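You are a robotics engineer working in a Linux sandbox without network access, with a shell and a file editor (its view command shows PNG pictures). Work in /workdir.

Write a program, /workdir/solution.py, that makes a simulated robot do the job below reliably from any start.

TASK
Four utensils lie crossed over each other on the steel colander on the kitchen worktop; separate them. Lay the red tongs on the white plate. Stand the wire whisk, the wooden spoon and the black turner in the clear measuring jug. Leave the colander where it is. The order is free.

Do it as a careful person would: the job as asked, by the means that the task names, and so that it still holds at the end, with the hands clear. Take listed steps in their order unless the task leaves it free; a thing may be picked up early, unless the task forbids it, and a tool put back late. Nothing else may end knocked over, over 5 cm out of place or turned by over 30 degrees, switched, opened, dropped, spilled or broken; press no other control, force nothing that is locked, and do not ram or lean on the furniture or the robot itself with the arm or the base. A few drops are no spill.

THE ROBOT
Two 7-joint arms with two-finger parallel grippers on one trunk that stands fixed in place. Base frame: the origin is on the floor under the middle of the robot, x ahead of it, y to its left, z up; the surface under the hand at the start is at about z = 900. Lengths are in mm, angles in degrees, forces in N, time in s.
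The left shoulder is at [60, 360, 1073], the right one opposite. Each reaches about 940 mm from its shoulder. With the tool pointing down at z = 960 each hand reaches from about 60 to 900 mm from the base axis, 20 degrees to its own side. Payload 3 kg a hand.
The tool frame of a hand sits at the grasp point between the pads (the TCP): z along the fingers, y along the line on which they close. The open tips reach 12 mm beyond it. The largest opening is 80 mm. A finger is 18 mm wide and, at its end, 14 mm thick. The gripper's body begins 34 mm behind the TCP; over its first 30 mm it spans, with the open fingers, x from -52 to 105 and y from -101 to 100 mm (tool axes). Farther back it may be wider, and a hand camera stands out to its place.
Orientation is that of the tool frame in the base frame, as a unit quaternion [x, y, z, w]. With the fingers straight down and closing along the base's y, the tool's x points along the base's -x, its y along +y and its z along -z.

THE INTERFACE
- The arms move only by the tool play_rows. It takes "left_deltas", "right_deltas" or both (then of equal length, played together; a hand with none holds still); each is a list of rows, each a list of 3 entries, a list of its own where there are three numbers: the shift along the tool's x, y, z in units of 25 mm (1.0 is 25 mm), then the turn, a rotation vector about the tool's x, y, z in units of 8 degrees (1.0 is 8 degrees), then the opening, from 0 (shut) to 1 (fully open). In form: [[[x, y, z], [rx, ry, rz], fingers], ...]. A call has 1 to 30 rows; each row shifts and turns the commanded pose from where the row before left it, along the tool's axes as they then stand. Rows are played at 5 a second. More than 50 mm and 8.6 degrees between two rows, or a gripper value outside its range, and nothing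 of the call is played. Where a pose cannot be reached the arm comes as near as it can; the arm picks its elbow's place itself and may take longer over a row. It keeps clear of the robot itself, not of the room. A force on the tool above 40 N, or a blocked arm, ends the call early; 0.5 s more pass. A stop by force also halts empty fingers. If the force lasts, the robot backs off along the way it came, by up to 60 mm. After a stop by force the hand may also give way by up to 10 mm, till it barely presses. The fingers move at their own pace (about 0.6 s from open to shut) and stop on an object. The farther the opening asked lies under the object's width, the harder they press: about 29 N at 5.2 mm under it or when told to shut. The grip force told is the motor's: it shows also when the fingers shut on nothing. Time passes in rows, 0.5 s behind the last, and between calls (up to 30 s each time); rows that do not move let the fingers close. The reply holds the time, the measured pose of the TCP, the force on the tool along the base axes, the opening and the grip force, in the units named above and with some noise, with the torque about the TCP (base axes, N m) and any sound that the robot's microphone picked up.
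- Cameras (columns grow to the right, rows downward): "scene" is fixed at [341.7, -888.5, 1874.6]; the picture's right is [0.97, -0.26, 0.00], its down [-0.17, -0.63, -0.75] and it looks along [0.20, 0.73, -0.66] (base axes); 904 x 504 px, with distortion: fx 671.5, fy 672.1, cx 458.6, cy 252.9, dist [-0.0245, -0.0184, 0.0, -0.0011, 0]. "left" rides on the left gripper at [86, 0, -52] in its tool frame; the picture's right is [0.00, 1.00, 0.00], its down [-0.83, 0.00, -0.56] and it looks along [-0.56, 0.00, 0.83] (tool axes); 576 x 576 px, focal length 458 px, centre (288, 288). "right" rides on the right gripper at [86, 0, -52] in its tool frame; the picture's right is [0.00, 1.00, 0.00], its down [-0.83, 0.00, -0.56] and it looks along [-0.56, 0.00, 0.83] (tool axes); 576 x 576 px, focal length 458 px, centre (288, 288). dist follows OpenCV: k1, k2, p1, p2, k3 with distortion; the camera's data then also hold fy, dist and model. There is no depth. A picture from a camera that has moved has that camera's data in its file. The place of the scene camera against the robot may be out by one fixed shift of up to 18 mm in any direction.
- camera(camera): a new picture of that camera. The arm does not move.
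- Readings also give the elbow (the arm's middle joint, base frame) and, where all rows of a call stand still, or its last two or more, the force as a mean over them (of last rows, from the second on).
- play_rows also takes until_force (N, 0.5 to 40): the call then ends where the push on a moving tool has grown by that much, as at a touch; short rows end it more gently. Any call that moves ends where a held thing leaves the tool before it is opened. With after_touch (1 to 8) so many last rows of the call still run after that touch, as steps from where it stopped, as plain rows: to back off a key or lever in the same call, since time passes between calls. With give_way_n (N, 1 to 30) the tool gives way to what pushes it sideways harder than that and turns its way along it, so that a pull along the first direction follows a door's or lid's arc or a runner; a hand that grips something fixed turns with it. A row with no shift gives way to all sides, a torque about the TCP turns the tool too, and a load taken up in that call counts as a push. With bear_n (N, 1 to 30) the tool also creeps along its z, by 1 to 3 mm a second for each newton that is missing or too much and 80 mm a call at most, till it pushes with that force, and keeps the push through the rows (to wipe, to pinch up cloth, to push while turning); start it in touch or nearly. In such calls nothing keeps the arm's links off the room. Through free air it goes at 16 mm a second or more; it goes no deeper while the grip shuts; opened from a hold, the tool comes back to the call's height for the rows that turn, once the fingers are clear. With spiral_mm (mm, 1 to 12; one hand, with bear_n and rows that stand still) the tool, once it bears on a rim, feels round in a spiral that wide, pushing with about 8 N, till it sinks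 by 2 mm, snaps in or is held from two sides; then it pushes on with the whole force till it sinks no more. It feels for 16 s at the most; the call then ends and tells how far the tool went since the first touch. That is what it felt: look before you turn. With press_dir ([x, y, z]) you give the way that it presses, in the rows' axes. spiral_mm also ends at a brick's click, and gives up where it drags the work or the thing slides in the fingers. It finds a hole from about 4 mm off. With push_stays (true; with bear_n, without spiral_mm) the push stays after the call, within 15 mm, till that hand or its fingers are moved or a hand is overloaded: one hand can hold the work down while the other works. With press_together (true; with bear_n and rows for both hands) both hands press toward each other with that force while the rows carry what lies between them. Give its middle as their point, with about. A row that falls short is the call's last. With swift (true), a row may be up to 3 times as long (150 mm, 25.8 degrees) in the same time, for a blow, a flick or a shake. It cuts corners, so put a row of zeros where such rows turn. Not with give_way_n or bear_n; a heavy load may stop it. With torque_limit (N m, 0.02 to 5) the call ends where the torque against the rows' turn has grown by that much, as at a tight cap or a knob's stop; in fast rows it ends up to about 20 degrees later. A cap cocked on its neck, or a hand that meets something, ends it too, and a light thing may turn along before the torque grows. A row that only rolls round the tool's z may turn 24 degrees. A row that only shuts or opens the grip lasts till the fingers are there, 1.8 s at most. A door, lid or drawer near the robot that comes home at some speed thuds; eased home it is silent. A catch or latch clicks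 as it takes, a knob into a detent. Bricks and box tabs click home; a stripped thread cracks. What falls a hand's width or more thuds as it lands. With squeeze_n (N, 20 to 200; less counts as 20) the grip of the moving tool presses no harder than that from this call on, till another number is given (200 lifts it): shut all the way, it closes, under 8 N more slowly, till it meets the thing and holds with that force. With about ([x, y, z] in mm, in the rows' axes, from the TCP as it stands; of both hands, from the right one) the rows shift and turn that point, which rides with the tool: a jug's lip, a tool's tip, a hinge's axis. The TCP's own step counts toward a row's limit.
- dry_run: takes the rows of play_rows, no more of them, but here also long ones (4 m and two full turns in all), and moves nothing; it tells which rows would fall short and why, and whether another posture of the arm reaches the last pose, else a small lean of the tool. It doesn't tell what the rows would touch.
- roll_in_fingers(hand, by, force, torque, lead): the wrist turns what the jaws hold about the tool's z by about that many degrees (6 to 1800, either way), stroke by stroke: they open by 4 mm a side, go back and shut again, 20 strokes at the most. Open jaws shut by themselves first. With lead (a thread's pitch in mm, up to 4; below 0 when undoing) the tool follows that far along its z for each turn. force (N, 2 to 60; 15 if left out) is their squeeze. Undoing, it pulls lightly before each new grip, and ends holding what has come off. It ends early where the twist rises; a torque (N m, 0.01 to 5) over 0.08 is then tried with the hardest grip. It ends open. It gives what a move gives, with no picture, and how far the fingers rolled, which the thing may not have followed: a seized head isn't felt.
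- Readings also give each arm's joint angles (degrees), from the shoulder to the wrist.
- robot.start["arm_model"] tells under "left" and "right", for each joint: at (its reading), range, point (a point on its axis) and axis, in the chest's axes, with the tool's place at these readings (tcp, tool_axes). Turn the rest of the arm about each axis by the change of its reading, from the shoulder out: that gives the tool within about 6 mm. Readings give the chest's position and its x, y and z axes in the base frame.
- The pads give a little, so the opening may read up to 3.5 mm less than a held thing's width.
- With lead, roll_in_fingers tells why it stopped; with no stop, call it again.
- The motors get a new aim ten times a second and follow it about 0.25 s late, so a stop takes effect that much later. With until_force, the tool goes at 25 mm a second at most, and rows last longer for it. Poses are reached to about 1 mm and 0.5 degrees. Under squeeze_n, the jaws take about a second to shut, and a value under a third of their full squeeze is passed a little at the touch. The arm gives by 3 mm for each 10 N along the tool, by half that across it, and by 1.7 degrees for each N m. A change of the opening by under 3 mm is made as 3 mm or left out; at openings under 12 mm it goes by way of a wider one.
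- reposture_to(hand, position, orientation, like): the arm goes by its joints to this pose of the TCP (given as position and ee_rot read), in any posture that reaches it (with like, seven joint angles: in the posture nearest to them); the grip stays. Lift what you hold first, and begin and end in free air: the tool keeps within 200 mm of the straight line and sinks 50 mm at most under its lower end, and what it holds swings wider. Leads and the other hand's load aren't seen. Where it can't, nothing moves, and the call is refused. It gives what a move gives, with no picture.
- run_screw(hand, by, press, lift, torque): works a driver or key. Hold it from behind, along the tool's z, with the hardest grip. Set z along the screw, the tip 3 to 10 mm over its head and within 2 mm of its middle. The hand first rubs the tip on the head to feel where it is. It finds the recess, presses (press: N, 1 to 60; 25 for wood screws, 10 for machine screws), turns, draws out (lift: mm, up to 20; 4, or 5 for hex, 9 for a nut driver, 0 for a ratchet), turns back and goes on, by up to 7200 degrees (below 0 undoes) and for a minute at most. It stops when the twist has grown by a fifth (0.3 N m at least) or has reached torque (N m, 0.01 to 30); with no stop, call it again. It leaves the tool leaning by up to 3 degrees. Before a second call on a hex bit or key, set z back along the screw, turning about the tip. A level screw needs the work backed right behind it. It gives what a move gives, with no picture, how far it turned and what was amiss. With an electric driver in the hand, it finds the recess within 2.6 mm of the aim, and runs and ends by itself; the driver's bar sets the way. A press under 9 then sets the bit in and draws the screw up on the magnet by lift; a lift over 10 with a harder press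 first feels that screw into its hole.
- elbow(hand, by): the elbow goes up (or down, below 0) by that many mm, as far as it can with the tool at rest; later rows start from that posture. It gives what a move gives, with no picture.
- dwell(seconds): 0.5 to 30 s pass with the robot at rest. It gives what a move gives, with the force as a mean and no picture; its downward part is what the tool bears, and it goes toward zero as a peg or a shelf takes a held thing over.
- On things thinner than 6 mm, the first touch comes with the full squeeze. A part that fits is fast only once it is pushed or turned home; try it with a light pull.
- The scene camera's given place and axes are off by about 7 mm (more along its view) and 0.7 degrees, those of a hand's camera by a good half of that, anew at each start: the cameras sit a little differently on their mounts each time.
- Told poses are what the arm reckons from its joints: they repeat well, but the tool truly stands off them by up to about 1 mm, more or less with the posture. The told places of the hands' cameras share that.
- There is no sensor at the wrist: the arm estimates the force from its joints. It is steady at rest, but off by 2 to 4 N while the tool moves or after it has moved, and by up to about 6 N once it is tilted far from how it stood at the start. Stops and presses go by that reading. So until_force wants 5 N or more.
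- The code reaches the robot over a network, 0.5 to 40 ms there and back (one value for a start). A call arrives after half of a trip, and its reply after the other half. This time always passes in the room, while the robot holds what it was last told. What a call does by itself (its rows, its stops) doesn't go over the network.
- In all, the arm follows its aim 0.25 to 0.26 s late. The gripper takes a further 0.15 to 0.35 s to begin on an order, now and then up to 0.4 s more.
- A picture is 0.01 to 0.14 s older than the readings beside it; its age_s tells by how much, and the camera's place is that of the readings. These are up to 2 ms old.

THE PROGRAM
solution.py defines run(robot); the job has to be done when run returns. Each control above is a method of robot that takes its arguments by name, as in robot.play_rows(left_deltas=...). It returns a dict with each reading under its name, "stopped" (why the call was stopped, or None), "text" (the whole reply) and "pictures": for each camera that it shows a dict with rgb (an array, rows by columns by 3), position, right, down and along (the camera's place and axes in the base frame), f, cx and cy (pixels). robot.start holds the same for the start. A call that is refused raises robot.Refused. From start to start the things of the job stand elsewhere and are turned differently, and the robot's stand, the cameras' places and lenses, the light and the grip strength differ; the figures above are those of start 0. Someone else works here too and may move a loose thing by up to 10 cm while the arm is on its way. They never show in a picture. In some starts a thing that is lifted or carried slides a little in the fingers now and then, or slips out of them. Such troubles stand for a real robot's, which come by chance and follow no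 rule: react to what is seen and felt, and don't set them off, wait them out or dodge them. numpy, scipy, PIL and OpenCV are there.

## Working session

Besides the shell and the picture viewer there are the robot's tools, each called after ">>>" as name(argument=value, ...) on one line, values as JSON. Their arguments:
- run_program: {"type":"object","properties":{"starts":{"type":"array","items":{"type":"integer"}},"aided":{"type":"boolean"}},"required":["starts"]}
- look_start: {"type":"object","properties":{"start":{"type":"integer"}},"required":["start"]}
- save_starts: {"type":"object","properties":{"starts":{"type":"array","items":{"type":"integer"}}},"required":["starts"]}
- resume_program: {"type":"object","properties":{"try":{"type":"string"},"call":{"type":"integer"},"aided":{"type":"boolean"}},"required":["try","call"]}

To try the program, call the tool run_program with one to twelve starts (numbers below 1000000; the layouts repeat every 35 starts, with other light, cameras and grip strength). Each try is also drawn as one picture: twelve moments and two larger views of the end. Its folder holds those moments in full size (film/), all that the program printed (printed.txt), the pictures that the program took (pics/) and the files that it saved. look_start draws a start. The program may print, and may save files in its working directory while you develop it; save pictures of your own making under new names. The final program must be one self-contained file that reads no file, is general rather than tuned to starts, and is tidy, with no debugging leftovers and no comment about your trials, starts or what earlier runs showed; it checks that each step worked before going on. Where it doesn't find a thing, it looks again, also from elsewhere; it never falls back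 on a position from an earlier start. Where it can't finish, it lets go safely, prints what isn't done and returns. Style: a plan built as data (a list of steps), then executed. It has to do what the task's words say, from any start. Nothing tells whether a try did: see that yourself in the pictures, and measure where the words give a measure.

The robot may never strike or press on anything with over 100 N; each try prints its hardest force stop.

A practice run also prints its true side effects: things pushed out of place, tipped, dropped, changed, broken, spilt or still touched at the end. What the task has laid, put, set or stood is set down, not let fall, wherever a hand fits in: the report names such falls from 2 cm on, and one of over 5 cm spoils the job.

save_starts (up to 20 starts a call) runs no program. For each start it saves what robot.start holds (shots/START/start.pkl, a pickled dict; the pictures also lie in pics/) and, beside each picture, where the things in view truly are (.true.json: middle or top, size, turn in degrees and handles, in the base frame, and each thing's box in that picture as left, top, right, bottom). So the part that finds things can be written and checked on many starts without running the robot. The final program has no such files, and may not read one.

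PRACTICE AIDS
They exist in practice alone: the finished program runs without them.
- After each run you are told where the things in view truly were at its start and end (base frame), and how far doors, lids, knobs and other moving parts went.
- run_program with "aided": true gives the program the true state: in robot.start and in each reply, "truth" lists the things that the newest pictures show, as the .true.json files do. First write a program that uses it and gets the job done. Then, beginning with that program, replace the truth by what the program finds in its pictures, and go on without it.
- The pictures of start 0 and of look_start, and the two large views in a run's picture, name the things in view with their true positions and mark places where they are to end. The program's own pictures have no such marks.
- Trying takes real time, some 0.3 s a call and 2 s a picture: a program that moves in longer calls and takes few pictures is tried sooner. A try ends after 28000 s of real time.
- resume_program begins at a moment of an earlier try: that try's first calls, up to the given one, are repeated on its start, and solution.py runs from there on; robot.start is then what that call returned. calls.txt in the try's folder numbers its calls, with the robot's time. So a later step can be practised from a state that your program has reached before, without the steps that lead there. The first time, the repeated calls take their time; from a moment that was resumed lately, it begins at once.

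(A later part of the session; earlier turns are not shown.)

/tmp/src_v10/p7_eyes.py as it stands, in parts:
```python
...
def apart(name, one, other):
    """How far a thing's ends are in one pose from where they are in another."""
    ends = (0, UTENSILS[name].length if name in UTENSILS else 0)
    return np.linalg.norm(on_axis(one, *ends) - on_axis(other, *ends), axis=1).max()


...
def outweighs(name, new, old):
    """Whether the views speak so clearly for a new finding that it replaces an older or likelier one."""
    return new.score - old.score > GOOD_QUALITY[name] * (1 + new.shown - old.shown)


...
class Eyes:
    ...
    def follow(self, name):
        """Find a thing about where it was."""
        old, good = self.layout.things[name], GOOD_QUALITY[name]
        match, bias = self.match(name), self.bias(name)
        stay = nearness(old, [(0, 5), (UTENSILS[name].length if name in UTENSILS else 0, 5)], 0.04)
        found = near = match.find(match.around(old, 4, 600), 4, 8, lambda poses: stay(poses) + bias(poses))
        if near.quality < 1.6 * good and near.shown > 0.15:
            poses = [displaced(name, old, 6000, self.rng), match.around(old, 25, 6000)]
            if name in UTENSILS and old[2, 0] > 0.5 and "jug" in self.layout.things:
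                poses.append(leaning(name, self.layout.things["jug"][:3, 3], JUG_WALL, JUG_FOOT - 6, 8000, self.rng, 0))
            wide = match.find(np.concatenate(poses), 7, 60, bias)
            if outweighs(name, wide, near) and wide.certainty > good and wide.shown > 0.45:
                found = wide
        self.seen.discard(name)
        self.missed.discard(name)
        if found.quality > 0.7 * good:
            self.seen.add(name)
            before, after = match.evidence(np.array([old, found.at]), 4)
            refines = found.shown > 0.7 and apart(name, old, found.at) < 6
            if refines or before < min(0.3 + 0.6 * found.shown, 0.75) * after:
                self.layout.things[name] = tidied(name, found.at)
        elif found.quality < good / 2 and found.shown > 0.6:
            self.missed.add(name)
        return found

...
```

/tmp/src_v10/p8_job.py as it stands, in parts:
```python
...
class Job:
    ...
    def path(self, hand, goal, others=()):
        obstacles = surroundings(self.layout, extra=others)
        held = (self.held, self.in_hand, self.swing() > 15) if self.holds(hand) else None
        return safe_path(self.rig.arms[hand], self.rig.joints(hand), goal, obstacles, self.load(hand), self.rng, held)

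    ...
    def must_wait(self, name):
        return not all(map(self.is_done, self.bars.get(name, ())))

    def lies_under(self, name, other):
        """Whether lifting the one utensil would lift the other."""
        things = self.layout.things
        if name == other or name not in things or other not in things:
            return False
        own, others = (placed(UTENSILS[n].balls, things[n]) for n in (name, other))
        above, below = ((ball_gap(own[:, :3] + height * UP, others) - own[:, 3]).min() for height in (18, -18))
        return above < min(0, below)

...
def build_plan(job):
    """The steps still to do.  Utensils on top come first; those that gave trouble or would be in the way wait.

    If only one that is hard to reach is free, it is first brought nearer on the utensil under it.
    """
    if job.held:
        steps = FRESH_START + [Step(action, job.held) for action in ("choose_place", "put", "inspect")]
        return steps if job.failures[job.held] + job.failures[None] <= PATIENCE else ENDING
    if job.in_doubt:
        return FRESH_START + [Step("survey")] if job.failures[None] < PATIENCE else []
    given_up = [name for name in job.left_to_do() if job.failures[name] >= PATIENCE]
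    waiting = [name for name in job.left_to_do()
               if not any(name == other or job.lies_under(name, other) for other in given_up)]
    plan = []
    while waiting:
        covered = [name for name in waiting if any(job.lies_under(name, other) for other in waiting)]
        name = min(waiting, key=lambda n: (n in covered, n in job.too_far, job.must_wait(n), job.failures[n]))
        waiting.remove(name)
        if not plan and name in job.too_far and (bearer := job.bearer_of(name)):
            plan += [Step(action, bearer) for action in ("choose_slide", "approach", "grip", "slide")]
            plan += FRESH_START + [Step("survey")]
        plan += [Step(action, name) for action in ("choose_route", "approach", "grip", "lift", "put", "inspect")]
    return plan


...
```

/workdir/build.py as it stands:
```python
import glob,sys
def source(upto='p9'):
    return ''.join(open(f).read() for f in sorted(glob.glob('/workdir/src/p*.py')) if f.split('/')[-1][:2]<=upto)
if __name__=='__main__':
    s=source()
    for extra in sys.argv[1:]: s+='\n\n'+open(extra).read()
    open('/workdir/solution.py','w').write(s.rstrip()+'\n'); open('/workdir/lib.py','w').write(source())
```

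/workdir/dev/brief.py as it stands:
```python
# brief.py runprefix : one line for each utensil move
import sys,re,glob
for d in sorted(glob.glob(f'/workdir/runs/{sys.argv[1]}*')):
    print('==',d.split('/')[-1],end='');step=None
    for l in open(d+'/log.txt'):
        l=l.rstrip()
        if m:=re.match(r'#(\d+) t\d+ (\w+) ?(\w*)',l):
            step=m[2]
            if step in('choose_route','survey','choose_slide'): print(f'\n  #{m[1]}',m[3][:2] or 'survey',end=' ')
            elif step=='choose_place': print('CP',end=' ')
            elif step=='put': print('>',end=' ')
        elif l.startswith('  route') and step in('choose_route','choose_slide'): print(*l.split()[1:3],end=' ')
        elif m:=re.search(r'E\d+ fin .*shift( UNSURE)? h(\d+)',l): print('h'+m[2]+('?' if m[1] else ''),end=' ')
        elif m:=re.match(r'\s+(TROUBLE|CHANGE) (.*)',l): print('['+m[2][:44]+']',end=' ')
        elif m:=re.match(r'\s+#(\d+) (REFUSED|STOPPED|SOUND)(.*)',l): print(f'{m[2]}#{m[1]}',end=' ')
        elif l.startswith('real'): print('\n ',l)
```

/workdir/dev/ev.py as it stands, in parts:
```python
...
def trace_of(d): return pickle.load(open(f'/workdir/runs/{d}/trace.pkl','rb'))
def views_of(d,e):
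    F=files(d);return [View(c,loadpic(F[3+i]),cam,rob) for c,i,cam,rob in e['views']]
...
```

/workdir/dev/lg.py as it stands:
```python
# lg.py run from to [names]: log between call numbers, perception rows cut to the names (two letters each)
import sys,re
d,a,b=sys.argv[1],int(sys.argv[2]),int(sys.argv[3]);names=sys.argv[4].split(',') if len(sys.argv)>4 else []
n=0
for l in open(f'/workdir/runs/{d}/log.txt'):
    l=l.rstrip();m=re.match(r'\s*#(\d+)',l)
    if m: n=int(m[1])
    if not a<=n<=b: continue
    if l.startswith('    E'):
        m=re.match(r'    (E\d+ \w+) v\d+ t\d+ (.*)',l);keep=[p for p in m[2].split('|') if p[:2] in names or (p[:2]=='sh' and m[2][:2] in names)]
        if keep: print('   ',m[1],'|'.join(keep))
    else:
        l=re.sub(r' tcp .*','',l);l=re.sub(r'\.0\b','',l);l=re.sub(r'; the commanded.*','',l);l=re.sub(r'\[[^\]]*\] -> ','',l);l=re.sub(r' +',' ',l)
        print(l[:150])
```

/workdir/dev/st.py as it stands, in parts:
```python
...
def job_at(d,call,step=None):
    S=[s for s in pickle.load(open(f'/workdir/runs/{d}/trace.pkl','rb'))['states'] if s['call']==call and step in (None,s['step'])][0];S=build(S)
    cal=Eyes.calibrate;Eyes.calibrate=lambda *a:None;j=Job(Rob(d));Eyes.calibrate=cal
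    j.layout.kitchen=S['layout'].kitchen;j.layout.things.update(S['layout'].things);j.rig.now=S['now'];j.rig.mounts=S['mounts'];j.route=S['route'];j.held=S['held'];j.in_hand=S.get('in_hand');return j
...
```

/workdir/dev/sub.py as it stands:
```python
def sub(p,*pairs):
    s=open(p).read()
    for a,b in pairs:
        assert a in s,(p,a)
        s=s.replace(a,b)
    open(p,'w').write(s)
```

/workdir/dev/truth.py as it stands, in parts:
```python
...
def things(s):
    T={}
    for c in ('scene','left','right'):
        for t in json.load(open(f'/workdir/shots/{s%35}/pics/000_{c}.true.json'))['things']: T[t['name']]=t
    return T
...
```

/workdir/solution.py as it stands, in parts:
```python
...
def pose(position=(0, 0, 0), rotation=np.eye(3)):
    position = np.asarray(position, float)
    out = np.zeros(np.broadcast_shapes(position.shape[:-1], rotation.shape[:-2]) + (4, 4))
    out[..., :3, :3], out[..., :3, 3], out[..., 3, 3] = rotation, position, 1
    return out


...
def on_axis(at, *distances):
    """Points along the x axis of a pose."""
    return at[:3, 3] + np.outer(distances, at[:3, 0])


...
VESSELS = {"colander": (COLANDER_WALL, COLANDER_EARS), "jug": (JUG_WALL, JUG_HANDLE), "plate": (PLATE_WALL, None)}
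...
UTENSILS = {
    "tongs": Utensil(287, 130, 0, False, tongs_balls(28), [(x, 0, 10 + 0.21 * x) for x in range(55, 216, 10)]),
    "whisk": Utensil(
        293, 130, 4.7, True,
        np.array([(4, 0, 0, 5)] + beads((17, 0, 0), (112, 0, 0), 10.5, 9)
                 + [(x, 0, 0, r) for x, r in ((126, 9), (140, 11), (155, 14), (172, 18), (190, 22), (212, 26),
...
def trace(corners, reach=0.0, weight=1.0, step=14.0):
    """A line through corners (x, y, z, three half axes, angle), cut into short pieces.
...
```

>>> run_program(starts=[1002,57,92,22,64,37], aided=true)

```text
start 1002: the program ran to its end; ended at 576 s after 331 calls; force stops 0; side effects: none; picture: runs/026_start1002/film.png
truly, at the start (base frame, mm): tongs middle [891.0, 16.0, 1048.0], turned 180.0 degrees; dinner plate middle [630.0, 145.0, 912.0], turned -90.0 degrees; whisk middle [889.0, -98.0, 1044.0], turned -169.0 degrees; measuring jug middle [595.0, -149.0, 972.0], turned -122.0 degrees; wooden spoon middle [837.0, -9.0, 1032.0], turned -90.0 degrees; turner middle [926.0, -10.0, 1032.0], turned -91.0 degrees; colander middle [886.0, -9.0, 962.0], turned -90.0 degrees; microwave timer dial middle [744.0, -188.0, 1500.0], turned to 0.0 degrees (shut 0.0, open 300.0); microwave door middle [772.0, 36.0, 1542.0], turned to 0.0 degrees (shut 0.0, open 100.0); fridge door middle [463.0, 635.0, 1317.0], turned to 0.0 degrees (shut 0.0, open 82.0)
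truly, at the end (base frame, mm): tongs middle [647.0, 145.0, 939.0], turned -50.0 degrees; dinner plate middle [630.0, 145.0, 912.0], turned -90.0 degrees; whisk middle [617.0, -161.0, 1035.0], turned -92.0 degrees; measuring jug middle [595.0, -150.0, 972.0], turned -122.0 degrees; wooden spoon middle [577.0, -107.0, 1030.0], turned 116.0 degrees; turner middle [638.0, -85.0, 1035.0], turned 40.0 degrees; colander middle [888.0, -10.0, 962.0], turned -94.0 degrees; microwave door middle [772.0, 36.0, 1542.0], turned to 0.0 degrees (shut 0.0, open 100.0); microwave timer dial middle [744.0, -188.0, 1500.0], turned to 0.0 degrees (shut 0.0, open 300.0); front left hob knob middle [473.0, -385.0, 815.0], turned to 0.0 degrees (shut 0.0, open 240.0)
truly, parts that move: microwave timer dial turns from 0 (shut) to 300 (open) degrees: 0 at the start, 0 to 0 on the way, 0 at the end; microwave door turns from 0 (shut) to 100 (open) degrees: 0 at the start, 0 to 0 on the way, 0 at the end; fridge door turns from 0 (shut) to 82 (open) degrees: 0 at the start, 0 to 0 on the way, 0 at the end; top kitchen drawer slides from 0 (shut) to 410 (open) mm: 0 at the start, 0 to 0 on the way, 0 at the end; front left hob knob turns from 0 (shut) to 240 (open) degrees: 0 at the start, 0 to 0 on the way, 0 at the end; middle kitchen drawer slides from 0 (shut) to 410 (open) mm: 0 at the start, 0 to 0 on the way, 0 at the end; hood light switch turns from -7 (shut) to 7 (open) degrees: 7 at the start, 7 to 7 on the way, 7 at the end; back left hob knob turns from 0 (shut) to 240 (open) degrees: 0 at the start, 0 to 0 on the way, 0 at the end
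Planning anew: in the jug, the whisk would bar the way to the turner.
Planning anew: the whisk was laid down for a new grasp.
Planning anew: in the jug, the spoon would bar the way to the turner.
Planning anew: it is hard to reach the turner.
Planning anew: the spoon was laid down for a new grasp.
All four utensils are in place.

start 57: the program ran to its end; ended at 602 s after 346 calls; force stops 0; side effects: none; picture: runs/026_start57/film.png
truly, at the start (base frame, mm): tongs middle [891.0, 16.0, 1048.0], turned 180.0 degrees; dinner plate middle [630.0, 145.0, 912.0], turned -90.0 degrees; whisk middle [889.0, -98.0, 1044.0], turned -169.0 degrees; measuring jug middle [595.0, -149.0, 972.0], turned -122.0 degrees; wooden spoon middle [837.0, -9.0, 1032.0], turned -90.0 degrees; turner middle [926.0, -10.0, 1032.0], turned -91.0 degrees; colander middle [886.0, -9.0, 962.0], turned -90.0 degrees; microwave door middle [772.0, 36.0, 1542.0], turned to 0.0 degrees (shut 0.0, open 100.0)
truly, at the end (base frame, mm): tongs middle [647.0, 145.0, 939.0], turned -50.0 degrees; dinner plate middle [630.0, 145.0, 912.0], turned -90.0 degrees; whisk middle [597.0, -172.0, 1029.0], turned -110.0 degrees; measuring jug middle [595.0, -148.0, 972.0], turned -123.0 degrees; wooden spoon middle [557.0, -148.0, 1039.0], turned -124.0 degrees; turner middle [636.0, -84.0, 1034.0], turned 46.0 degrees; colander middle [886.0, -10.0, 962.0], turned -89.0 degrees; microwave door middle [772.0, 36.0, 1542.0], turned to 0.0 degrees (shut 0.0, open 100.0); front left hob knob middle [473.0, -385.0, 815.0], turned to 0.0 degrees (shut 0.0, open 240.0)
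truly, parts that move: microwave door turns from 0 (shut) to 100 (open) degrees: 0 at the start, 0 to 0 on the way, 0 at the end; front left hob knob turns from 0 (shut) to 240 (open) degrees: 0 at the start, 0 to 0 on the way, 0 at the end; top kitchen drawer slides from 0 (shut) to 410 (open) mm: 0 at the start, 0 to 0 on the way, 0 at the end; middle kitchen drawer slides from 0 (shut) to 410 (open) mm: 0 at the start, 0 to 0 on the way, 0 at the end; back left hob knob turns from 0 (shut) to 240 (open) degrees: 0 at the start, 0 to 0 on the way, 0 at the end; oven function knob turns from 0 (shut) to 120 (open) degrees: 0 at the start, 0 to 0 on the way, 0 at the end; oven temperature knob turns from 0 (shut) to 250 (open) degrees: 0 at the start, 0 to 0 on the way, 0 at the end; back right hob knob turns from 0 (shut) to 240 (open) degrees: 0 at the start, 0 to 0 on the way, 0 at the end
Planning anew: in the jug, the whisk would bar the way to the turner.
Planning anew: the whisk was laid down for a new grasp.
Planning anew: in the jug, the spoon would bar the way to the turner.
Planning anew: it is hard to reach the turner.
Planning anew: the spoon was laid down for a new grasp.
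All four utensils are in place.

start 92: the program ran to its end; ended at 636 s after 360 calls; force stops 0; side effects: none; picture: runs/026_start92/film.png
truly, at the start (base frame, mm): tongs middle [891.0, 16.0, 1048.0], turned 180.0 degrees; dinner plate middle [630.0, 145.0, 912.0], turned -90.0 degrees; whisk middle [888.0, -98.0, 1044.0], turned -169.0 degrees; measuring jug middle [595.0, -150.0, 972.0], turned -122.0 degrees; wooden spoon middle [837.0, -9.0, 1032.0], turned -90.0 degrees; turner middle [926.0, -10.0, 1032.0], turned -91.0 degrees; colander middle [886.0, -9.0, 962.0], turned -90.0 degrees; microwave timer dial middle [744.0, -189.0, 1500.0], turned to 0.0 degrees (shut 0.0, open 300.0); microwave power dial middle [744.0, -189.0, 1590.0], turned to 180.0 degrees (shut 0.0, open 180.0); fridge door middle [463.0, 635.0, 1317.0], turned to 0.0 degrees (shut 0.0, open 82.0); microwave door middle [772.0, 36.0, 1542.0], turned to 0.0 degrees (shut 0.0, open 100.0)
truly, at the end (base frame, mm): tongs middle [647.0, 144.0, 939.0], turned -50.0 degrees; dinner plate middle [630.0, 145.0, 912.0], turned -90.0 degrees; whisk middle [603.0, -173.0, 1029.0], turned -105.0 degrees; measuring jug middle [595.0, -149.0, 972.0], turned -122.0 degrees; wooden spoon middle [571.0, -110.0, 1032.0], turned 114.0 degrees; turner middle [637.0, -85.0, 1034.0], turned 44.0 degrees; colander middle [885.0, -10.0, 962.0], turned -89.0 degrees; microwave door middle [772.0, 36.0, 1542.0], turned to 0.0 degrees (shut 0.0, open 100.0); microwave timer dial middle [744.0, -189.0, 1500.0], turned to 0.0 degrees (shut 0.0, open 300.0); microwave power dial middle [744.0, -189.0, 1590.0], turned to 180.0 degrees (shut 0.0, open 180.0)
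truly, parts that move: microwave timer dial turns from 0 (shut) to 300 (open) degrees: 0 at the start, 0 to 0 on the way, 0 at the end; microwave power dial turns from 0 (shut) to 180 (open) degrees: 180 at the start, 180 to 180 on the way, 180 at the end; fridge door turns from 0 (shut) to 82 (open) degrees: 0 at the start, 0 to 0 on the way, 0 at the end; microwave door turns from 0 (shut) to 100 (open) degrees: 0 at the start, 0 to 0 on the way, 0 at the end; top kitchen drawer slides from 0 (shut) to 410 (open) mm: 0 at the start, 0 to 0 on the way, 0 at the end; front left hob knob turns from 0 (shut) to 240 (open) degrees: 0 at the start, 0 to 0 on the way, 0 at the end; back left hob knob turns from 0 (shut) to 240 (open) degrees: 0 at the start, 0 to 0 on the way, 0 at the end; middle kitchen drawer slides from 0 (shut) to 410 (open) mm: 0 at the start, 0 to 0 on the way, 0 at the end
Planning anew: in the jug, the whisk would bar the way to the turner.
Planning anew: the whisk was laid down for a new grasp.
Planning anew: in the jug, the spoon would bar the way to the turner.
Planning anew: it is hard to reach the turner.
Planning anew: the spoon was laid down for a new grasp.
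All four utensils are in place.

start 22: the program ran to its end; ended at 692 s after 385 calls; force stops 0; side effects: none; picture: runs/026_start22/film.png
truly, at the start (base frame, mm): tongs middle [891.0, 16.0, 1048.0], turned 180.0 degrees; dinner plate middle [630.0, 145.0, 912.0], turned -90.0 degrees; whisk middle [888.0, -98.0, 1044.0], turned -169.0 degrees; measuring jug middle [595.0, -150.0, 972.0], turned -122.0 degrees; wooden spoon middle [837.0, -9.0, 1032.0], turned -90.0 degrees; turner middle [926.0, -10.0, 1032.0], turned -91.0 degrees; colander middle [886.0, -9.0, 962.0], turned -90.0 degrees; microwave timer dial middle [744.0, -189.0, 1500.0], turned to 0.0 degrees (shut 0.0, open 300.0); fridge door middle [463.0, 635.0, 1317.0], turned to 0.0 degrees (shut 0.0, open 82.0); microwave door middle [772.0, 36.0, 1542.0], turned to 0.0 degrees (shut 0.0, open 100.0)
truly, at the end (base frame, mm): tongs middle [647.0, 145.0, 939.0], turned -50.0 degrees; dinner plate middle [630.0, 145.0, 912.0], turned -90.0 degrees; whisk middle [598.0, -171.0, 1027.0], turned -86.0 degrees; measuring jug middle [595.0, -148.0, 972.0], turned -122.0 degrees; wooden spoon middle [582.0, -98.0, 1033.0], turned 88.0 degrees; turner middle [633.0, -81.0, 1035.0], turned 75.0 degrees; colander middle [886.0, -9.0, 962.0], turned -91.0 degrees; microwave timer dial middle [744.0, -189.0, 1500.0], turned to 0.0 degrees (shut 0.0, open 300.0); microwave door middle [772.0, 36.0, 1542.0], turned to 0.0 degrees (shut 0.0, open 100.0)
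truly, parts that move: microwave timer dial turns from 0 (shut) to 300 (open) degrees: 0 at the start, 0 to 0 on the way, 0 at the end; fridge door turns from 0 (shut) to 82 (open) degrees: 0 at the start, 0 to 0 on the way, 0 at the end; microwave door turns from 0 (shut) to 100 (open) degrees: 0 at the start, 0 to 0 on the way, 0 at the end; top kitchen drawer slides from 0 (shut) to 410 (open) mm: 0 at the start, 0 to 0 on the way, 0 at the end; front left hob knob turns from 0 (shut) to 240 (open) degrees: 0 at the start, 0 to 0 on the way, 0 at the end; middle kitchen drawer slides from 0 (shut) to 410 (open) mm: 0 at the start, 0 to 0 on the way, 0 at the end; oven function knob turns from 0 (shut) to 120 (open) degrees: 0 at the start, 0 to 0 on the way, 0 at the end; oven temperature knob turns from 0 (shut) to 250 (open) degrees: 0 at the start, 0 to 0 on the way, 0 at the end
Planning anew: in the jug, the whisk would bar the way to the turner.
Planning anew: the whisk was laid down for a new grasp.
Planning anew: in the jug, the spoon would bar the way to the turner.
Planning anew: it is hard to reach the turner.
Planning anew: the spoon was laid down for a new grasp.
All four utensils are in place.

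start 64: the program ran to its end; ended at 730 s after 425 calls; force stops 0; side effects: none; picture: runs/026_start64/film.png
truly, at the start (base frame, mm): tongs middle [871.0, -135.0, 1048.0], turned -82.0 degrees; dinner plate middle [597.0, 173.0, 912.0], turned 71.0 degrees; whisk middle [984.0, -120.0, 1044.0], turned -71.0 degrees; measuring jug middle [597.0, -63.0, 972.0], turned 2.0 degrees; wooden spoon middle [904.0, -185.0, 1032.0], turned 8.0 degrees; turner middle [892.0, -97.0, 1032.0], turned 8.0 degrees; colander middle [897.0, -136.0, 962.0], turned 8.0 degrees; microwave timer dial middle [744.0, -189.0, 1500.0], turned to 0.0 degrees (shut 0.0, open 300.0); microwave door middle [772.0, 36.0, 1542.0], turned to 0.0 degrees (shut 0.0, open 100.0)
truly, at the end (base frame, mm): tongs middle [610.0, 183.0, 936.0], turned -19.0 degrees; dinner plate middle [597.0, 173.0, 912.0], turned 71.0 degrees; whisk middle [584.0, -25.0, 1029.0], turned 113.0 degrees; measuring jug middle [597.0, -63.0, 972.0], turned 2.0 degrees; wooden spoon middle [594.0, -100.0, 1029.0], turned -67.0 degrees; turner middle [571.0, -115.0, 1046.0], turned -76.0 degrees; colander middle [897.0, -136.0, 962.0], turned 8.0 degrees; microwave timer dial middle [744.0, -189.0, 1500.0], turned to 0.0 degrees (shut 0.0, open 300.0); microwave door middle [772.0, 36.0, 1542.0], turned to 0.0 degrees (shut 0.0, open 100.0)
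truly, parts that move: microwave timer dial turns from 0 (shut) to 300 (open) degrees: 0 at the start, 0 to 0 on the way, 0 at the end; microwave door turns from 0 (shut) to 100 (open) degrees: 0 at the start, 0 to 0 on the way, 0 at the end; top kitchen drawer slides from 0 (shut) to 410 (open) mm: 0 at the start, 0 to 0 on the way, 0 at the end; middle kitchen drawer slides from 0 (shut) to 410 (open) mm: 0 at the start, 0 to 0 on the way, 0 at the end; back left hob knob turns from 0 (shut) to 240 (open) degrees: 0 at the start, 0 to 0 on the way, 0 at the end; front left hob knob turns from 0 (shut) to 240 (open) degrees: 0 at the start, 0 to 0 on the way, 0 at the end; oven function knob turns from 0 (shut) to 120 (open) degrees: 0 at the start, 0 to 0 on the way, 0 at the end; oven temperature knob turns from 0 (shut) to 250 (open) degrees: 0 at the start, 0 to 0 on the way, 0 at the end
Planning anew: it is hard to reach the whisk.
Planning anew: the whisk was laid down for a new grasp.
Planning anew: the spoon was laid down for a new grasp.
Planning anew: the turner was laid down for a new grasp.
Planning anew: the turner does not lie as it seemed to.
Planning anew: the turner does not lie as it seemed to.
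All four utensils are in place.

start 37: the program ran to its end; ended at 404 s after 232 calls; force stops 0; side effects: none; picture: runs/026_start37/film.png
truly, at the start (base frame, mm): tongs middle [932.0, -174.0, 1048.0], turned 170.0 degrees; dinner plate middle [730.0, 145.0, 912.0], turned -90.0 degrees; whisk middle [910.0, -286.0, 1044.0], turned -179.0 degrees; measuring jug middle [666.0, -261.0, 972.0], turned 18.0 degrees; wooden spoon middle [874.0, -189.0, 1032.0], turned -100.0 degrees; turner middle [962.0, -206.0, 1032.0], turned -100.0 degrees; colander middle [923.0, -198.0, 962.0], turned -100.0 degrees; front left hob knob middle [573.0, -385.0, 815.0], turned to 0.0 degrees (shut 0.0, open 240.0)
truly, at the end (base frame, mm): tongs middle [721.0, 130.0, 936.0], turned 180.0 degrees; dinner plate middle [730.0, 145.0, 912.0], turned -90.0 degrees; whisk middle [633.0, -294.0, 1028.0], turned -108.0 degrees; measuring jug middle [666.0, -261.0, 972.0], turned 18.0 degrees; wooden spoon middle [650.0, -222.0, 1032.0], turned 66.0 degrees; turner middle [687.0, -225.0, 1042.0], turned 69.0 degrees; colander middle [923.0, -199.0, 962.0], turned -101.0 degrees; microwave door middle [872.0, 36.0, 1542.0], turned to 0.0 degrees (shut 0.0, open 100.0); top kitchen drawer middle [795.0, -15.0, 774.0], slid to 0.0 (shut 0.0, open 410.0)
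truly, parts that move: front left hob knob turns from 0 (shut) to 240 (open) degrees: 0 at the start, 0 to 0 on the way, 0 at the end; back left hob knob turns from 0 (shut) to 240 (open) degrees: 0 at the start, 0 to 0 on the way, 0 at the end; oven function knob turns from 0 (shut) to 120 (open) degrees: 0 at the start, 0 to 0 on the way, 0 at the end; microwave door turns from 0 (shut) to 100 (open) degrees: 0 at the start, 0 to 0 on the way, 0 at the end; top kitchen drawer slides from 0 (shut) to 410 (open) mm: 0 at the start, 0 to 0 on the way, 0 at the end; middle kitchen drawer slides from 0 (shut) to 410 (open) mm: 0 at the start, 0 to 0 on the way, 0 at the end; hood light switch turns from -7 (shut) to 7 (open) degrees: 7 at the start, 7 to 7 on the way, 7 at the end; hood fan slider slides from 0 (shut) to 60 (open) mm: 0 at the start, 0 to 0 on the way, 0 at the end
Trouble in inspect: the whisk is no longer where it was.
All four utensils are in place.
```

```bash
cd /workdir; python3 dev/brief.py 026 | cut -c1-200 | grep -v "survey *$" | grep -v '^$'; python3 dev/jumps.py 026 | cut -c1-150; cat dev/ends.py; python3 dev/ends.py 026
```

```text
== 026_start1002
  #14 to l175p-30r0:0.6 plate h15 > h18 h18 
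  #61 wh [in the jug, the whisk would bar the way to t] l175p-30r0:0.6 plate 
  #61 wh r240p-10r-40:2.5 spare h2? h2? h1 > CP h3 h4 [the whisk was laid down for a new grasp] 
  #117 sp [in the jug, the spoon would bar the way to t] r240p-10r-40:2.5 spare 
  #117 tu [it is hard to reach the turner] r240p-10r-40:2.5 spare 
  #117 wh r202p0r-20:0.8 jug h11? h1? h2 > CP h2 h2 h3 
  #177 sp r181p-20r10:0.2 spare h3 > h1 h4 [the spoon was laid down for a new grasp] 
  #224 tu r201p-40r20s28:6.1 jug h5 > h2 h2 h4 
  #278 sp r202p-10r0:3.2 jug h9 > h3 h3 h4 
  real 2167 cpu 293
== 026_start22
  #14 to l175p-30r0:0.5 plate h16 > h17 h17 
  #59 wh [in the jug, the whisk would bar the way to t] l175p-30r0:0.5 plate 
  #59 wh r240p-10r-40:2.5 spare h2? h3? h3? h2? h2 > CP h5? h4? CP h3 h3 h2 h2 [the whisk was laid down for a new grasp] 
  #134 sp [in the jug, the spoon would bar the way to t] r240p-10r-40:2.5 spare 
  #134 tu [it is hard to reach the turner] r240p-10r-40:2.5 spare 
  #134 wh r190p0r0:0.5 jug h8? h8? h3 h2 > CP h4 h3 h4? h6 h4 h1 
  #222 sp r181p0r20:0.2 spare h4 > h7? h4 h3 [the spoon was laid down for a new grasp] 
  #273 tu r201p-40r30s28:5.7 jug h2 > h1 h2 h3 
  #328 sp r181p0r0:2.7 jug h5 > h3 h2 h2 
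  real 2515 cpu 333
== 026_start37
  #11 to r175p-30r0:0.6 plate h16 > h16 h16 
  #56 wh r231p-20r-10:2.3 jug h1? h1? h1 > CP h3 h2 h3 
  #111 sp r201p-20r20:0.4 jug h1 > h2 h1 h2 
  #165 tu r201p-40r20s28:5.1 jug h3 > h3 h4 h3 [the whisk is no longer where it was] 
  real 1465 cpu 222
== 026_start57
  #15 to l175p-30r0:0.6 plate h16 > h17 h17 
  #59 wh [in the jug, the whisk would bar the way to t] l175p-30r0:0.6 plate 
  #59 wh r240p-10r-40:2.5 spare h2 > h2? h4? CP h1 h2 [the whisk was laid down for a new grasp] 
  #117 sp [in the jug, the spoon would bar the way to t] r240p-10r-40:2.5 spare 
  #117 tu [it is hard to reach the turner] r240p-10r-40:2.5 spare 
  #117 wh r190p0r-20:0.6 jug h2 > h2 h21? h2 h1 
  #176 sp r181p-20r10:0.2 spare h2 > h3 h3 [the spoon was laid down for a new grasp] 
  #228 tu r203p-40r30s28:5.9 jug h5? h3? > h1 CP h1 h0 h1 
  #292 sp r201p0r0:2.8 jug h3 > h1 h5 h8 
  real 2267 cpu 309
== 026_start64
  #15 to r155p-30r10:0.5 plate h15 > h15 h15 
  #63 wh [it is hard to reach the whisk] r155p-30r10:0.5 plate 
  #63 tu r181p30r0:0.5 colander 
  #96 wh r151p10r40:2.4 spare h8 > h10 h9 [the whisk was laid down for a new grasp] 
  #139 wh r190p0r20:0.6 jug h10 > h2? h1? CP h3 h2 h2 
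  #199 sp r161p30r0:0.2 spare h1 > h1 h1 [the spoon was laid down for a new grasp] 
  #243 sp r202p-10r0:3.8 jug h3 > h1 h3 h3 
  #300 tu r201p30r0:0.6 spare h2 > h2 h1 [the turner was laid down for a new grasp] 
  #349 tu r201p-10r0:0.7 jug [the turner does not lie as it seemed to] 
  #358 tu r201p-20r20:1.1 jug [the turner does not lie as it seemed to] 
  #368 tu r201p-20r20:1.1 jug h3? h1? h1 > CP h2 h3 h3 
  real 2778 cpu 345
== 026_start92
  #14 to l175p-30r0:0.5 plate h19 > h17 h16 
  #60 wh [in the jug, the whisk would bar the way to t] l175p-30r0:0.5 plate 
  #60 wh r240p-10r-40:2.6 spare h5? h3? h1? h3? h2 > CP h3? h2? CP h5? h5? CP h5 h5 h6 h2 [the whisk was laid down for a new grasp] 
  #145 sp [in the jug, the spoon would bar the way to t] r240p-10r-40:2.6 spare 
  #145 tu [it is hard to reach the turner] r240p-10r-40:2.6 spare 
  #145 wh r190p0r-20:0.6 jug h11? h5? h4 > CP h2 h2 h2? h1 
  #210 sp r181p-20r10:0.2 spare h1 > h2 h3 [the spoon was laid down for a new grasp] 
  #252 tu r201p-40r30s28:5.7 jug h2? h1? h2 > CP h2 h2 h3 
  #309 sp r202p-10r0:3.6 jug h4 > h1 h2 h4 
  real 2420 cpu 321
turner fol 026:64 69 m48 87->58  25/1.3
turner fol 026:64 70 m36 58->30  40/1.3
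whisk fol 026:37 37 m168 24->175 BAD 16/0.4>51/0.6
import sys,glob,cv2,numpy as np
ims=[]
for d in sorted(glob.glob(f'/workdir/runs/{sys.argv[1]}*')):
    im=cv2.imread(d+'/film.png')[600:1000,0:1180];im=np.hstack([im[:,100:640],im[:,760:1160]]);im=cv2.resize(im,None,fx=.75,fy=.75,interpolation=cv2.INTER_AREA)
    cv2.putText(im,d.split('_')[-1],(5,18),0,.6,(0,0,255),2);ims.append(im)
ims+=[0*ims[0]]*(len(ims)%2)
cv2.imwrite('/workdir/v/ov.png',np.vstack([np.hstack(ims[i:i+2]) for i in range(0,len(ims),2)]))
```

View /workdir/v/ov.png

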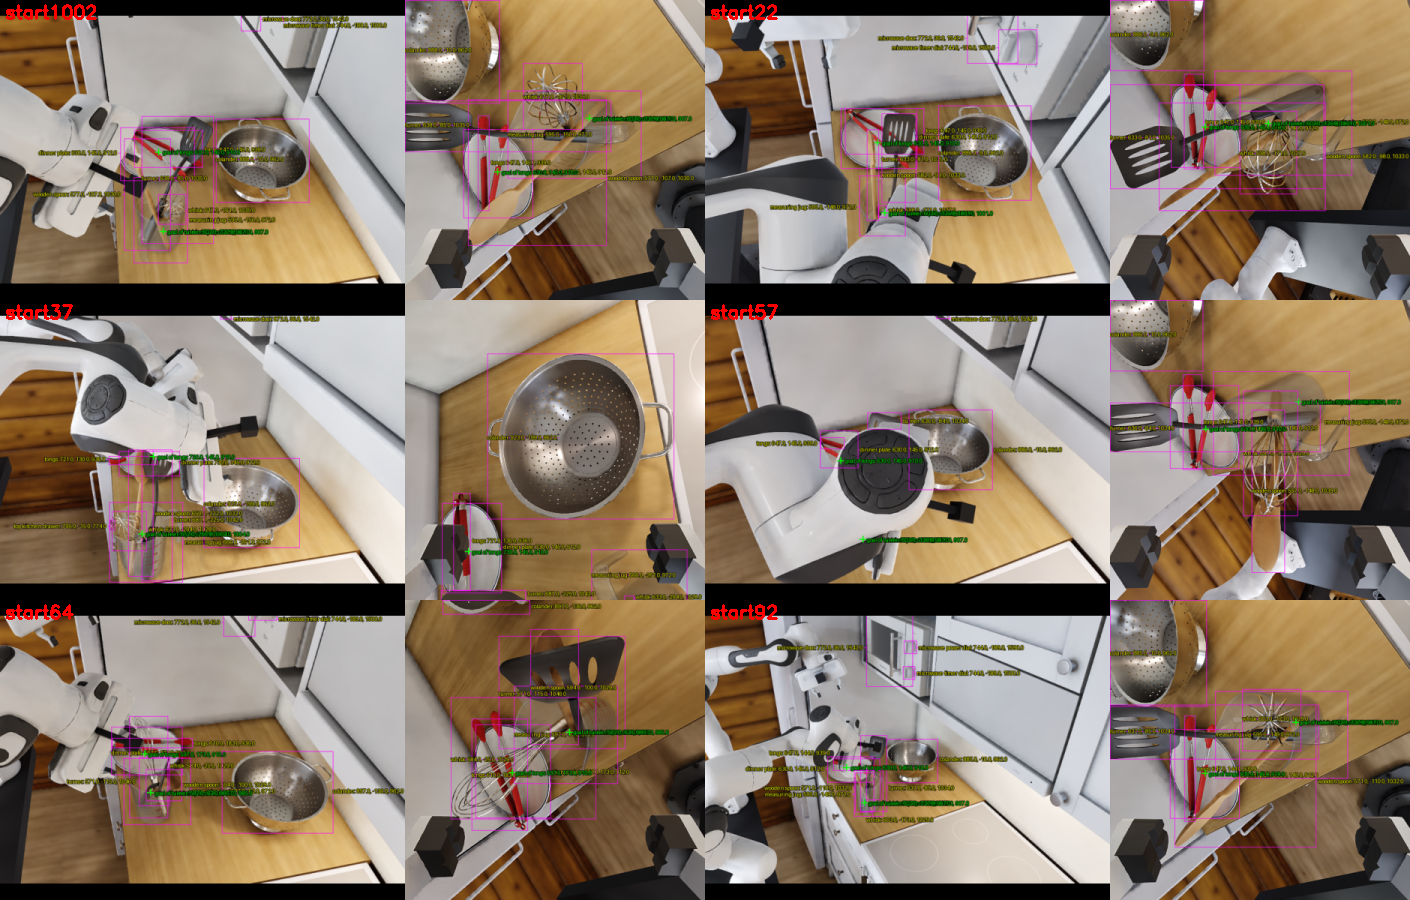

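```bash
cd /workdir && python3 dev/lg.py 026_start64 325 385 tu | cut -c1-170; python3 dev/lg.py 026_start37 185 232 wh | grep -v inhand| cut -c1-170; python3 dev/ev.py 320 026_start64:67:turner 026_start64:68:turner 026_start64:69:turner 026_start64:70:turner
```

```text
 #340 t600 play_rows moved turner [732, -417, 910] z [900, 919] yaw 179
    E67 fol tu e7,5 q57/1.1
#344 t602 inspect turner
    E68 fol tu e2,4 m5 q57/1.6
 CHANGE the turner was laid down for a new grasp
#349 t608 choose_route turner
 route r201p-10r0:0.7 jug 5.8 cpu 2 [ 3. -13. 160.]
#349 t608 approach turner
 #355 t623 reposture_to moved turner [665, -408, 910] z [900, 919] yaw 179
 #357 t623 camera moved turner [651, -406, 910] z [900, 919] yaw 179
 #358 t623 camera moved turner [644, -405, 910] z [900, 919] yaw 179
    E69 fol tu e56,58 m48 q25/1.3
 CHANGE the turner does not lie as it seemed to
#358 t623 choose_route turner
 route r201p-20r20:1.1 jug 5.1 cpu 1 [ -6. 10. 160.]
#358 t623 approach turner
    E70 fol tu e29,30 m36 q40/1.3
 CHANGE the turner does not lie as it seemed to
#368 t638 choose_route turner
 route r201p-20r20:1.1 jug 5.3 cpu 2 [ -6. 10. 160.]
#368 t638 approach turner
    E71 fol tu e28,31 q42/1.2
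#375 t648 grip turner
#378 t657 lift turner
 #379 t659 inhand turner [125. 2. 33. 21. 1. 14.] w 8.3
    E72 fin tu e3,3 q62/1.0|shift UNSURE h3 [ -4.   5. -28. -18.   0.  22.]
    E73 fin tu e1,2 q50/2.0|shift UNSURE h1 [ -5.   4. -30. -20.   2.  25.]
    E75 fin tu e2,2 q55/1.5|shift h1 [-0. -1.  1.  0.  1. -3.]
 width 8.3 of 9.5
#186 t328 put turner
 #194 t351 reposture_to moved whisk [631, -293, 1028] z [883, 1172] yaw -113
 #194 t351 reposture_to moved spoon [652, -221, 1032] z [896, 1168] yaw 62
    E41 fol wh? e104,162 q15/1.3>26/1.5
    E43 fol wh? e104,162 q16/1.4>27/1.5
    E45 fol wh e104,162 q23/1.1>15/1.5
 #210 t378 play_rows moved turner [687, -225, 1042] z [890, 1195] yaw 69
    E46 fol wh e104,161 m5 q20/1.4>19/1.7
#214 t380 inspect turner
    E47 fol wh! e104,161 q10/2.2>16/2.5
 TROUBLE the whisk is no longer where it was
#219 t388 find_vessels
#222 t388 survey
    E49 upd wh e13,23 m147 q6/4.0>36/3.6
    E50 adj wh e12,24 q
real 1465 cpu 222
```

View /workdir/v/ov.png

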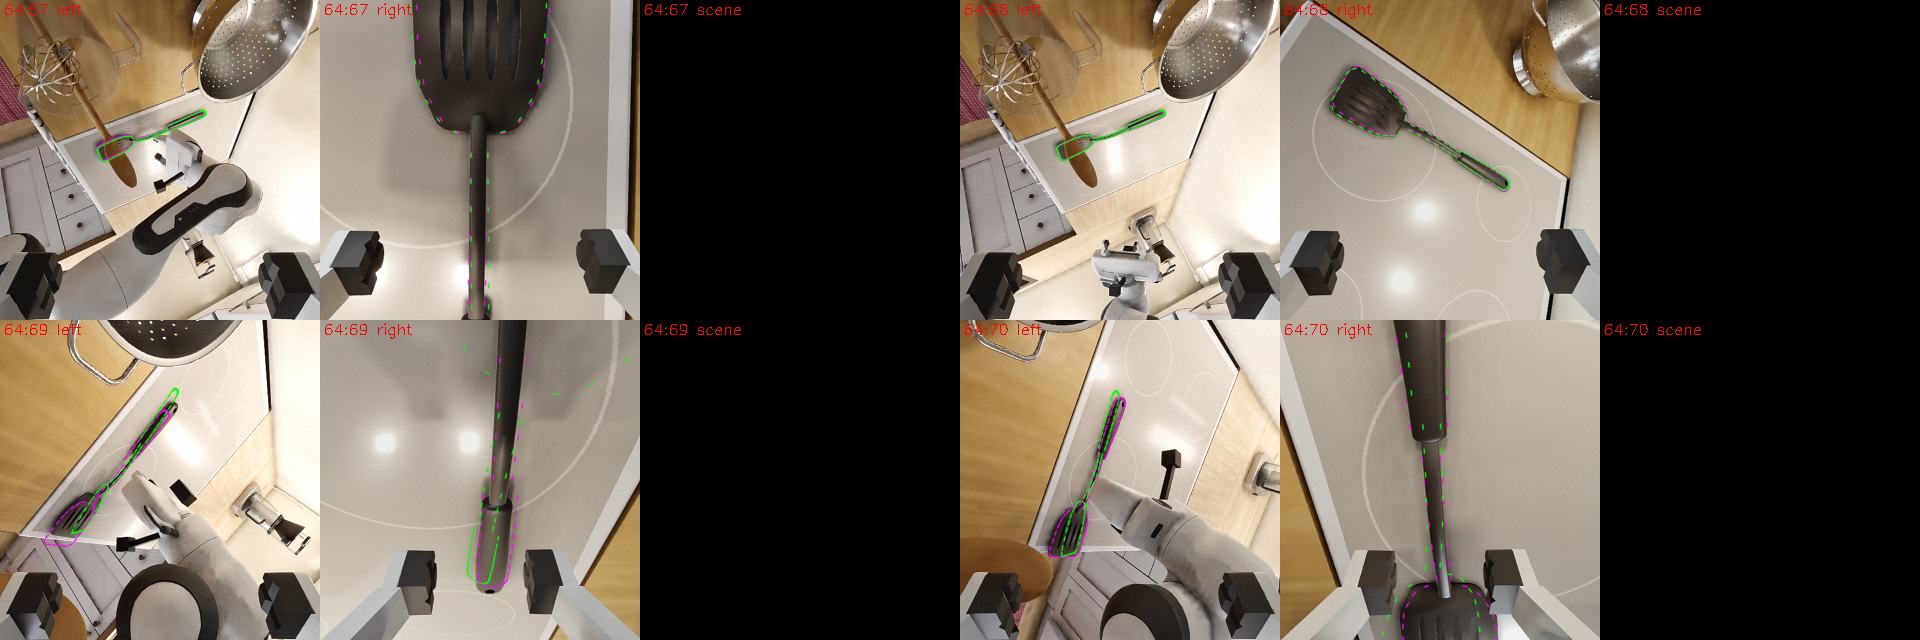

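```bash
cd /workdir && python3 - <<'E'
import sys,re; sys.path.insert(0,'dev')
from sub import sub
sub('src/p7_eyes.py',
('''        """Find a thing about where it was."""''','''        """Find a thing about where it was; if it shows faintly there or has moved, a little way round as well."""'''),
("if near.quality < 1.6 * good and near.shown > 0.15:","if (near.quality < 1.6 * good or apart(name, old, near.at) > 12) and near.shown > 0.15:"),
("            if outweighs(name, wide, near) and wide.certainty > good and wide.shown > 0.45:\n",
 "            enough = 0.8 if name in UTENSILS else 0.45\n            if outweighs(name, wide, near) and wide.certainty > good and wide.shown > enough:\n"))
sub('src/p8_job.py',
("        name = min(waiting, key=lambda n: (n in covered, n in job.too_far, job.must_wait(n), job.failures[n]))\n",
 "        name = min(waiting, key=lambda n: (n in covered, job.is_parked(n), n in job.too_far, job.must_wait(n),\n                                           job.failures[n]))\n"),
('''    def lies_under(self''','''    def is_parked(self, name):
        return self.must_wait(name) and self.detours[name] > 0

    def lies_under(self'''))
E
python3 build.py; awk 'length>120' solution.py; export OMP_NUM_THREADS=1 OPENBLAS_NUM_THREADS=1; cat > dev/refollow.py <<'E'
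# refollow.py RUNPREFIX...: redo the follow events in which a thing moved or was far off
import sys,glob;sys.path.insert(0,'/workdir/dev')
from st import *
from ev import views_of,trace_of
def er(n,at,tr):
    if n in VESSELS: return np.linalg.norm((at-tr)[:2,3])
    L=UTENSILS[n].length;o={'tongs':6,'whisk':4}.get(n,0)
    return np.linalg.norm(on_axis(at,0,L)-on_axis(tr,o,L+o),axis=1).max()
def one(a):
    d,i,n=a;T=trace_of(d);e=T['events'][i];j=job_at(d,T['states'][1]['call'])
    j.layout.kitchen=e['kitchen'];j.layout.things={**e['est'],n:e['before'][n]};j.eyes.views=views_of(d,e)
    if e['held']: j.eyes.carried={e['held']:T['events'][i-1]['est'].get(e['held'],pose())}
    j.eyes.follow(n);tr=e['truth'][n]
    return d[:3]+':'+d[9:],i,n,round(er(n,e['before'][n],tr)),round(er(n,e['est'][n],tr)),round(er(n,j.layout.things[n],tr))
if __name__=='__main__':
    cv2.setNumThreads(1);A=[]
    for p in sys.argv[1:]:
      for f in sorted(glob.glob(f'/workdir/runs/{p}*/trace.pkl')):
        d=f.split('/')[3]
        for i,E in enumerate(trace_of(d)['events']):
            if E['method']=='follow_all': A+=[(d,i,n) for n,F in E['found'].items() if n in E['before'] and n in E['truth'] and n in E['est'] and (apart(n,E['before'][n],F[0][0])>12 and len(F)==1 or apart(n,E['before'][n],E['est'][n])>60)]
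    print(len(A))
    from multiprocessing import Pool
    with Pool(2) as p: R=p.map(one,A,1)
    for r in R:
        if abs(r[4]-r[5])>8: print(*r[:3],'before %d was %d now %d'%r[3:],'WORSE' if r[5]>r[4] else '')
E
timeout 570 python3 dev/refollow.py 026 025
```

```text
98
026:37 37 whisk before 24 was 175 now 24 
026:57 57 turner before 64 was 24 now 2 
026:64 40 tongs before 9 was 20 now 9 
026:64 69 turner before 87 was 58 now 23 
026:64 70 turner before 58 was 30 now 3 
026:92 82 spoon before 45 was 17 now 3 
025:38 54 whisk before 16 was 24 now 37 WORSE
025:64 86 spoon before 115 was 120 now 7 
025:64 86 turner before 27 was 17 now 28 WORSE
025:64 87 spoon before 120 was 115 now 19 
025:64 90 spoon before 91 was 95 now 20 
025:64 117 turner before 220 was 17 now 220 WORSE
025:92 42 spoon before 44 was 33 now 7 
```

```bash
cd /workdir; ls; cp -r src /tmp/src_v11; python3 build.py; wc solution.py; python3 -m pyflakes solution.py 2>&1 | head
```

```text
__pycache__
build.py
dev
digest.py
lib.py
mont.py
o1.txt
o2.txt
pics
runs
shots
showlooks.py
solution.py
src
start0
t1.py
t2.py
t3.py
t4.py
t5.py
t6.py
tab.py
tab2.py
v
  2259  14670 118300 solution.py
python3.13: No module named pyflakes
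```

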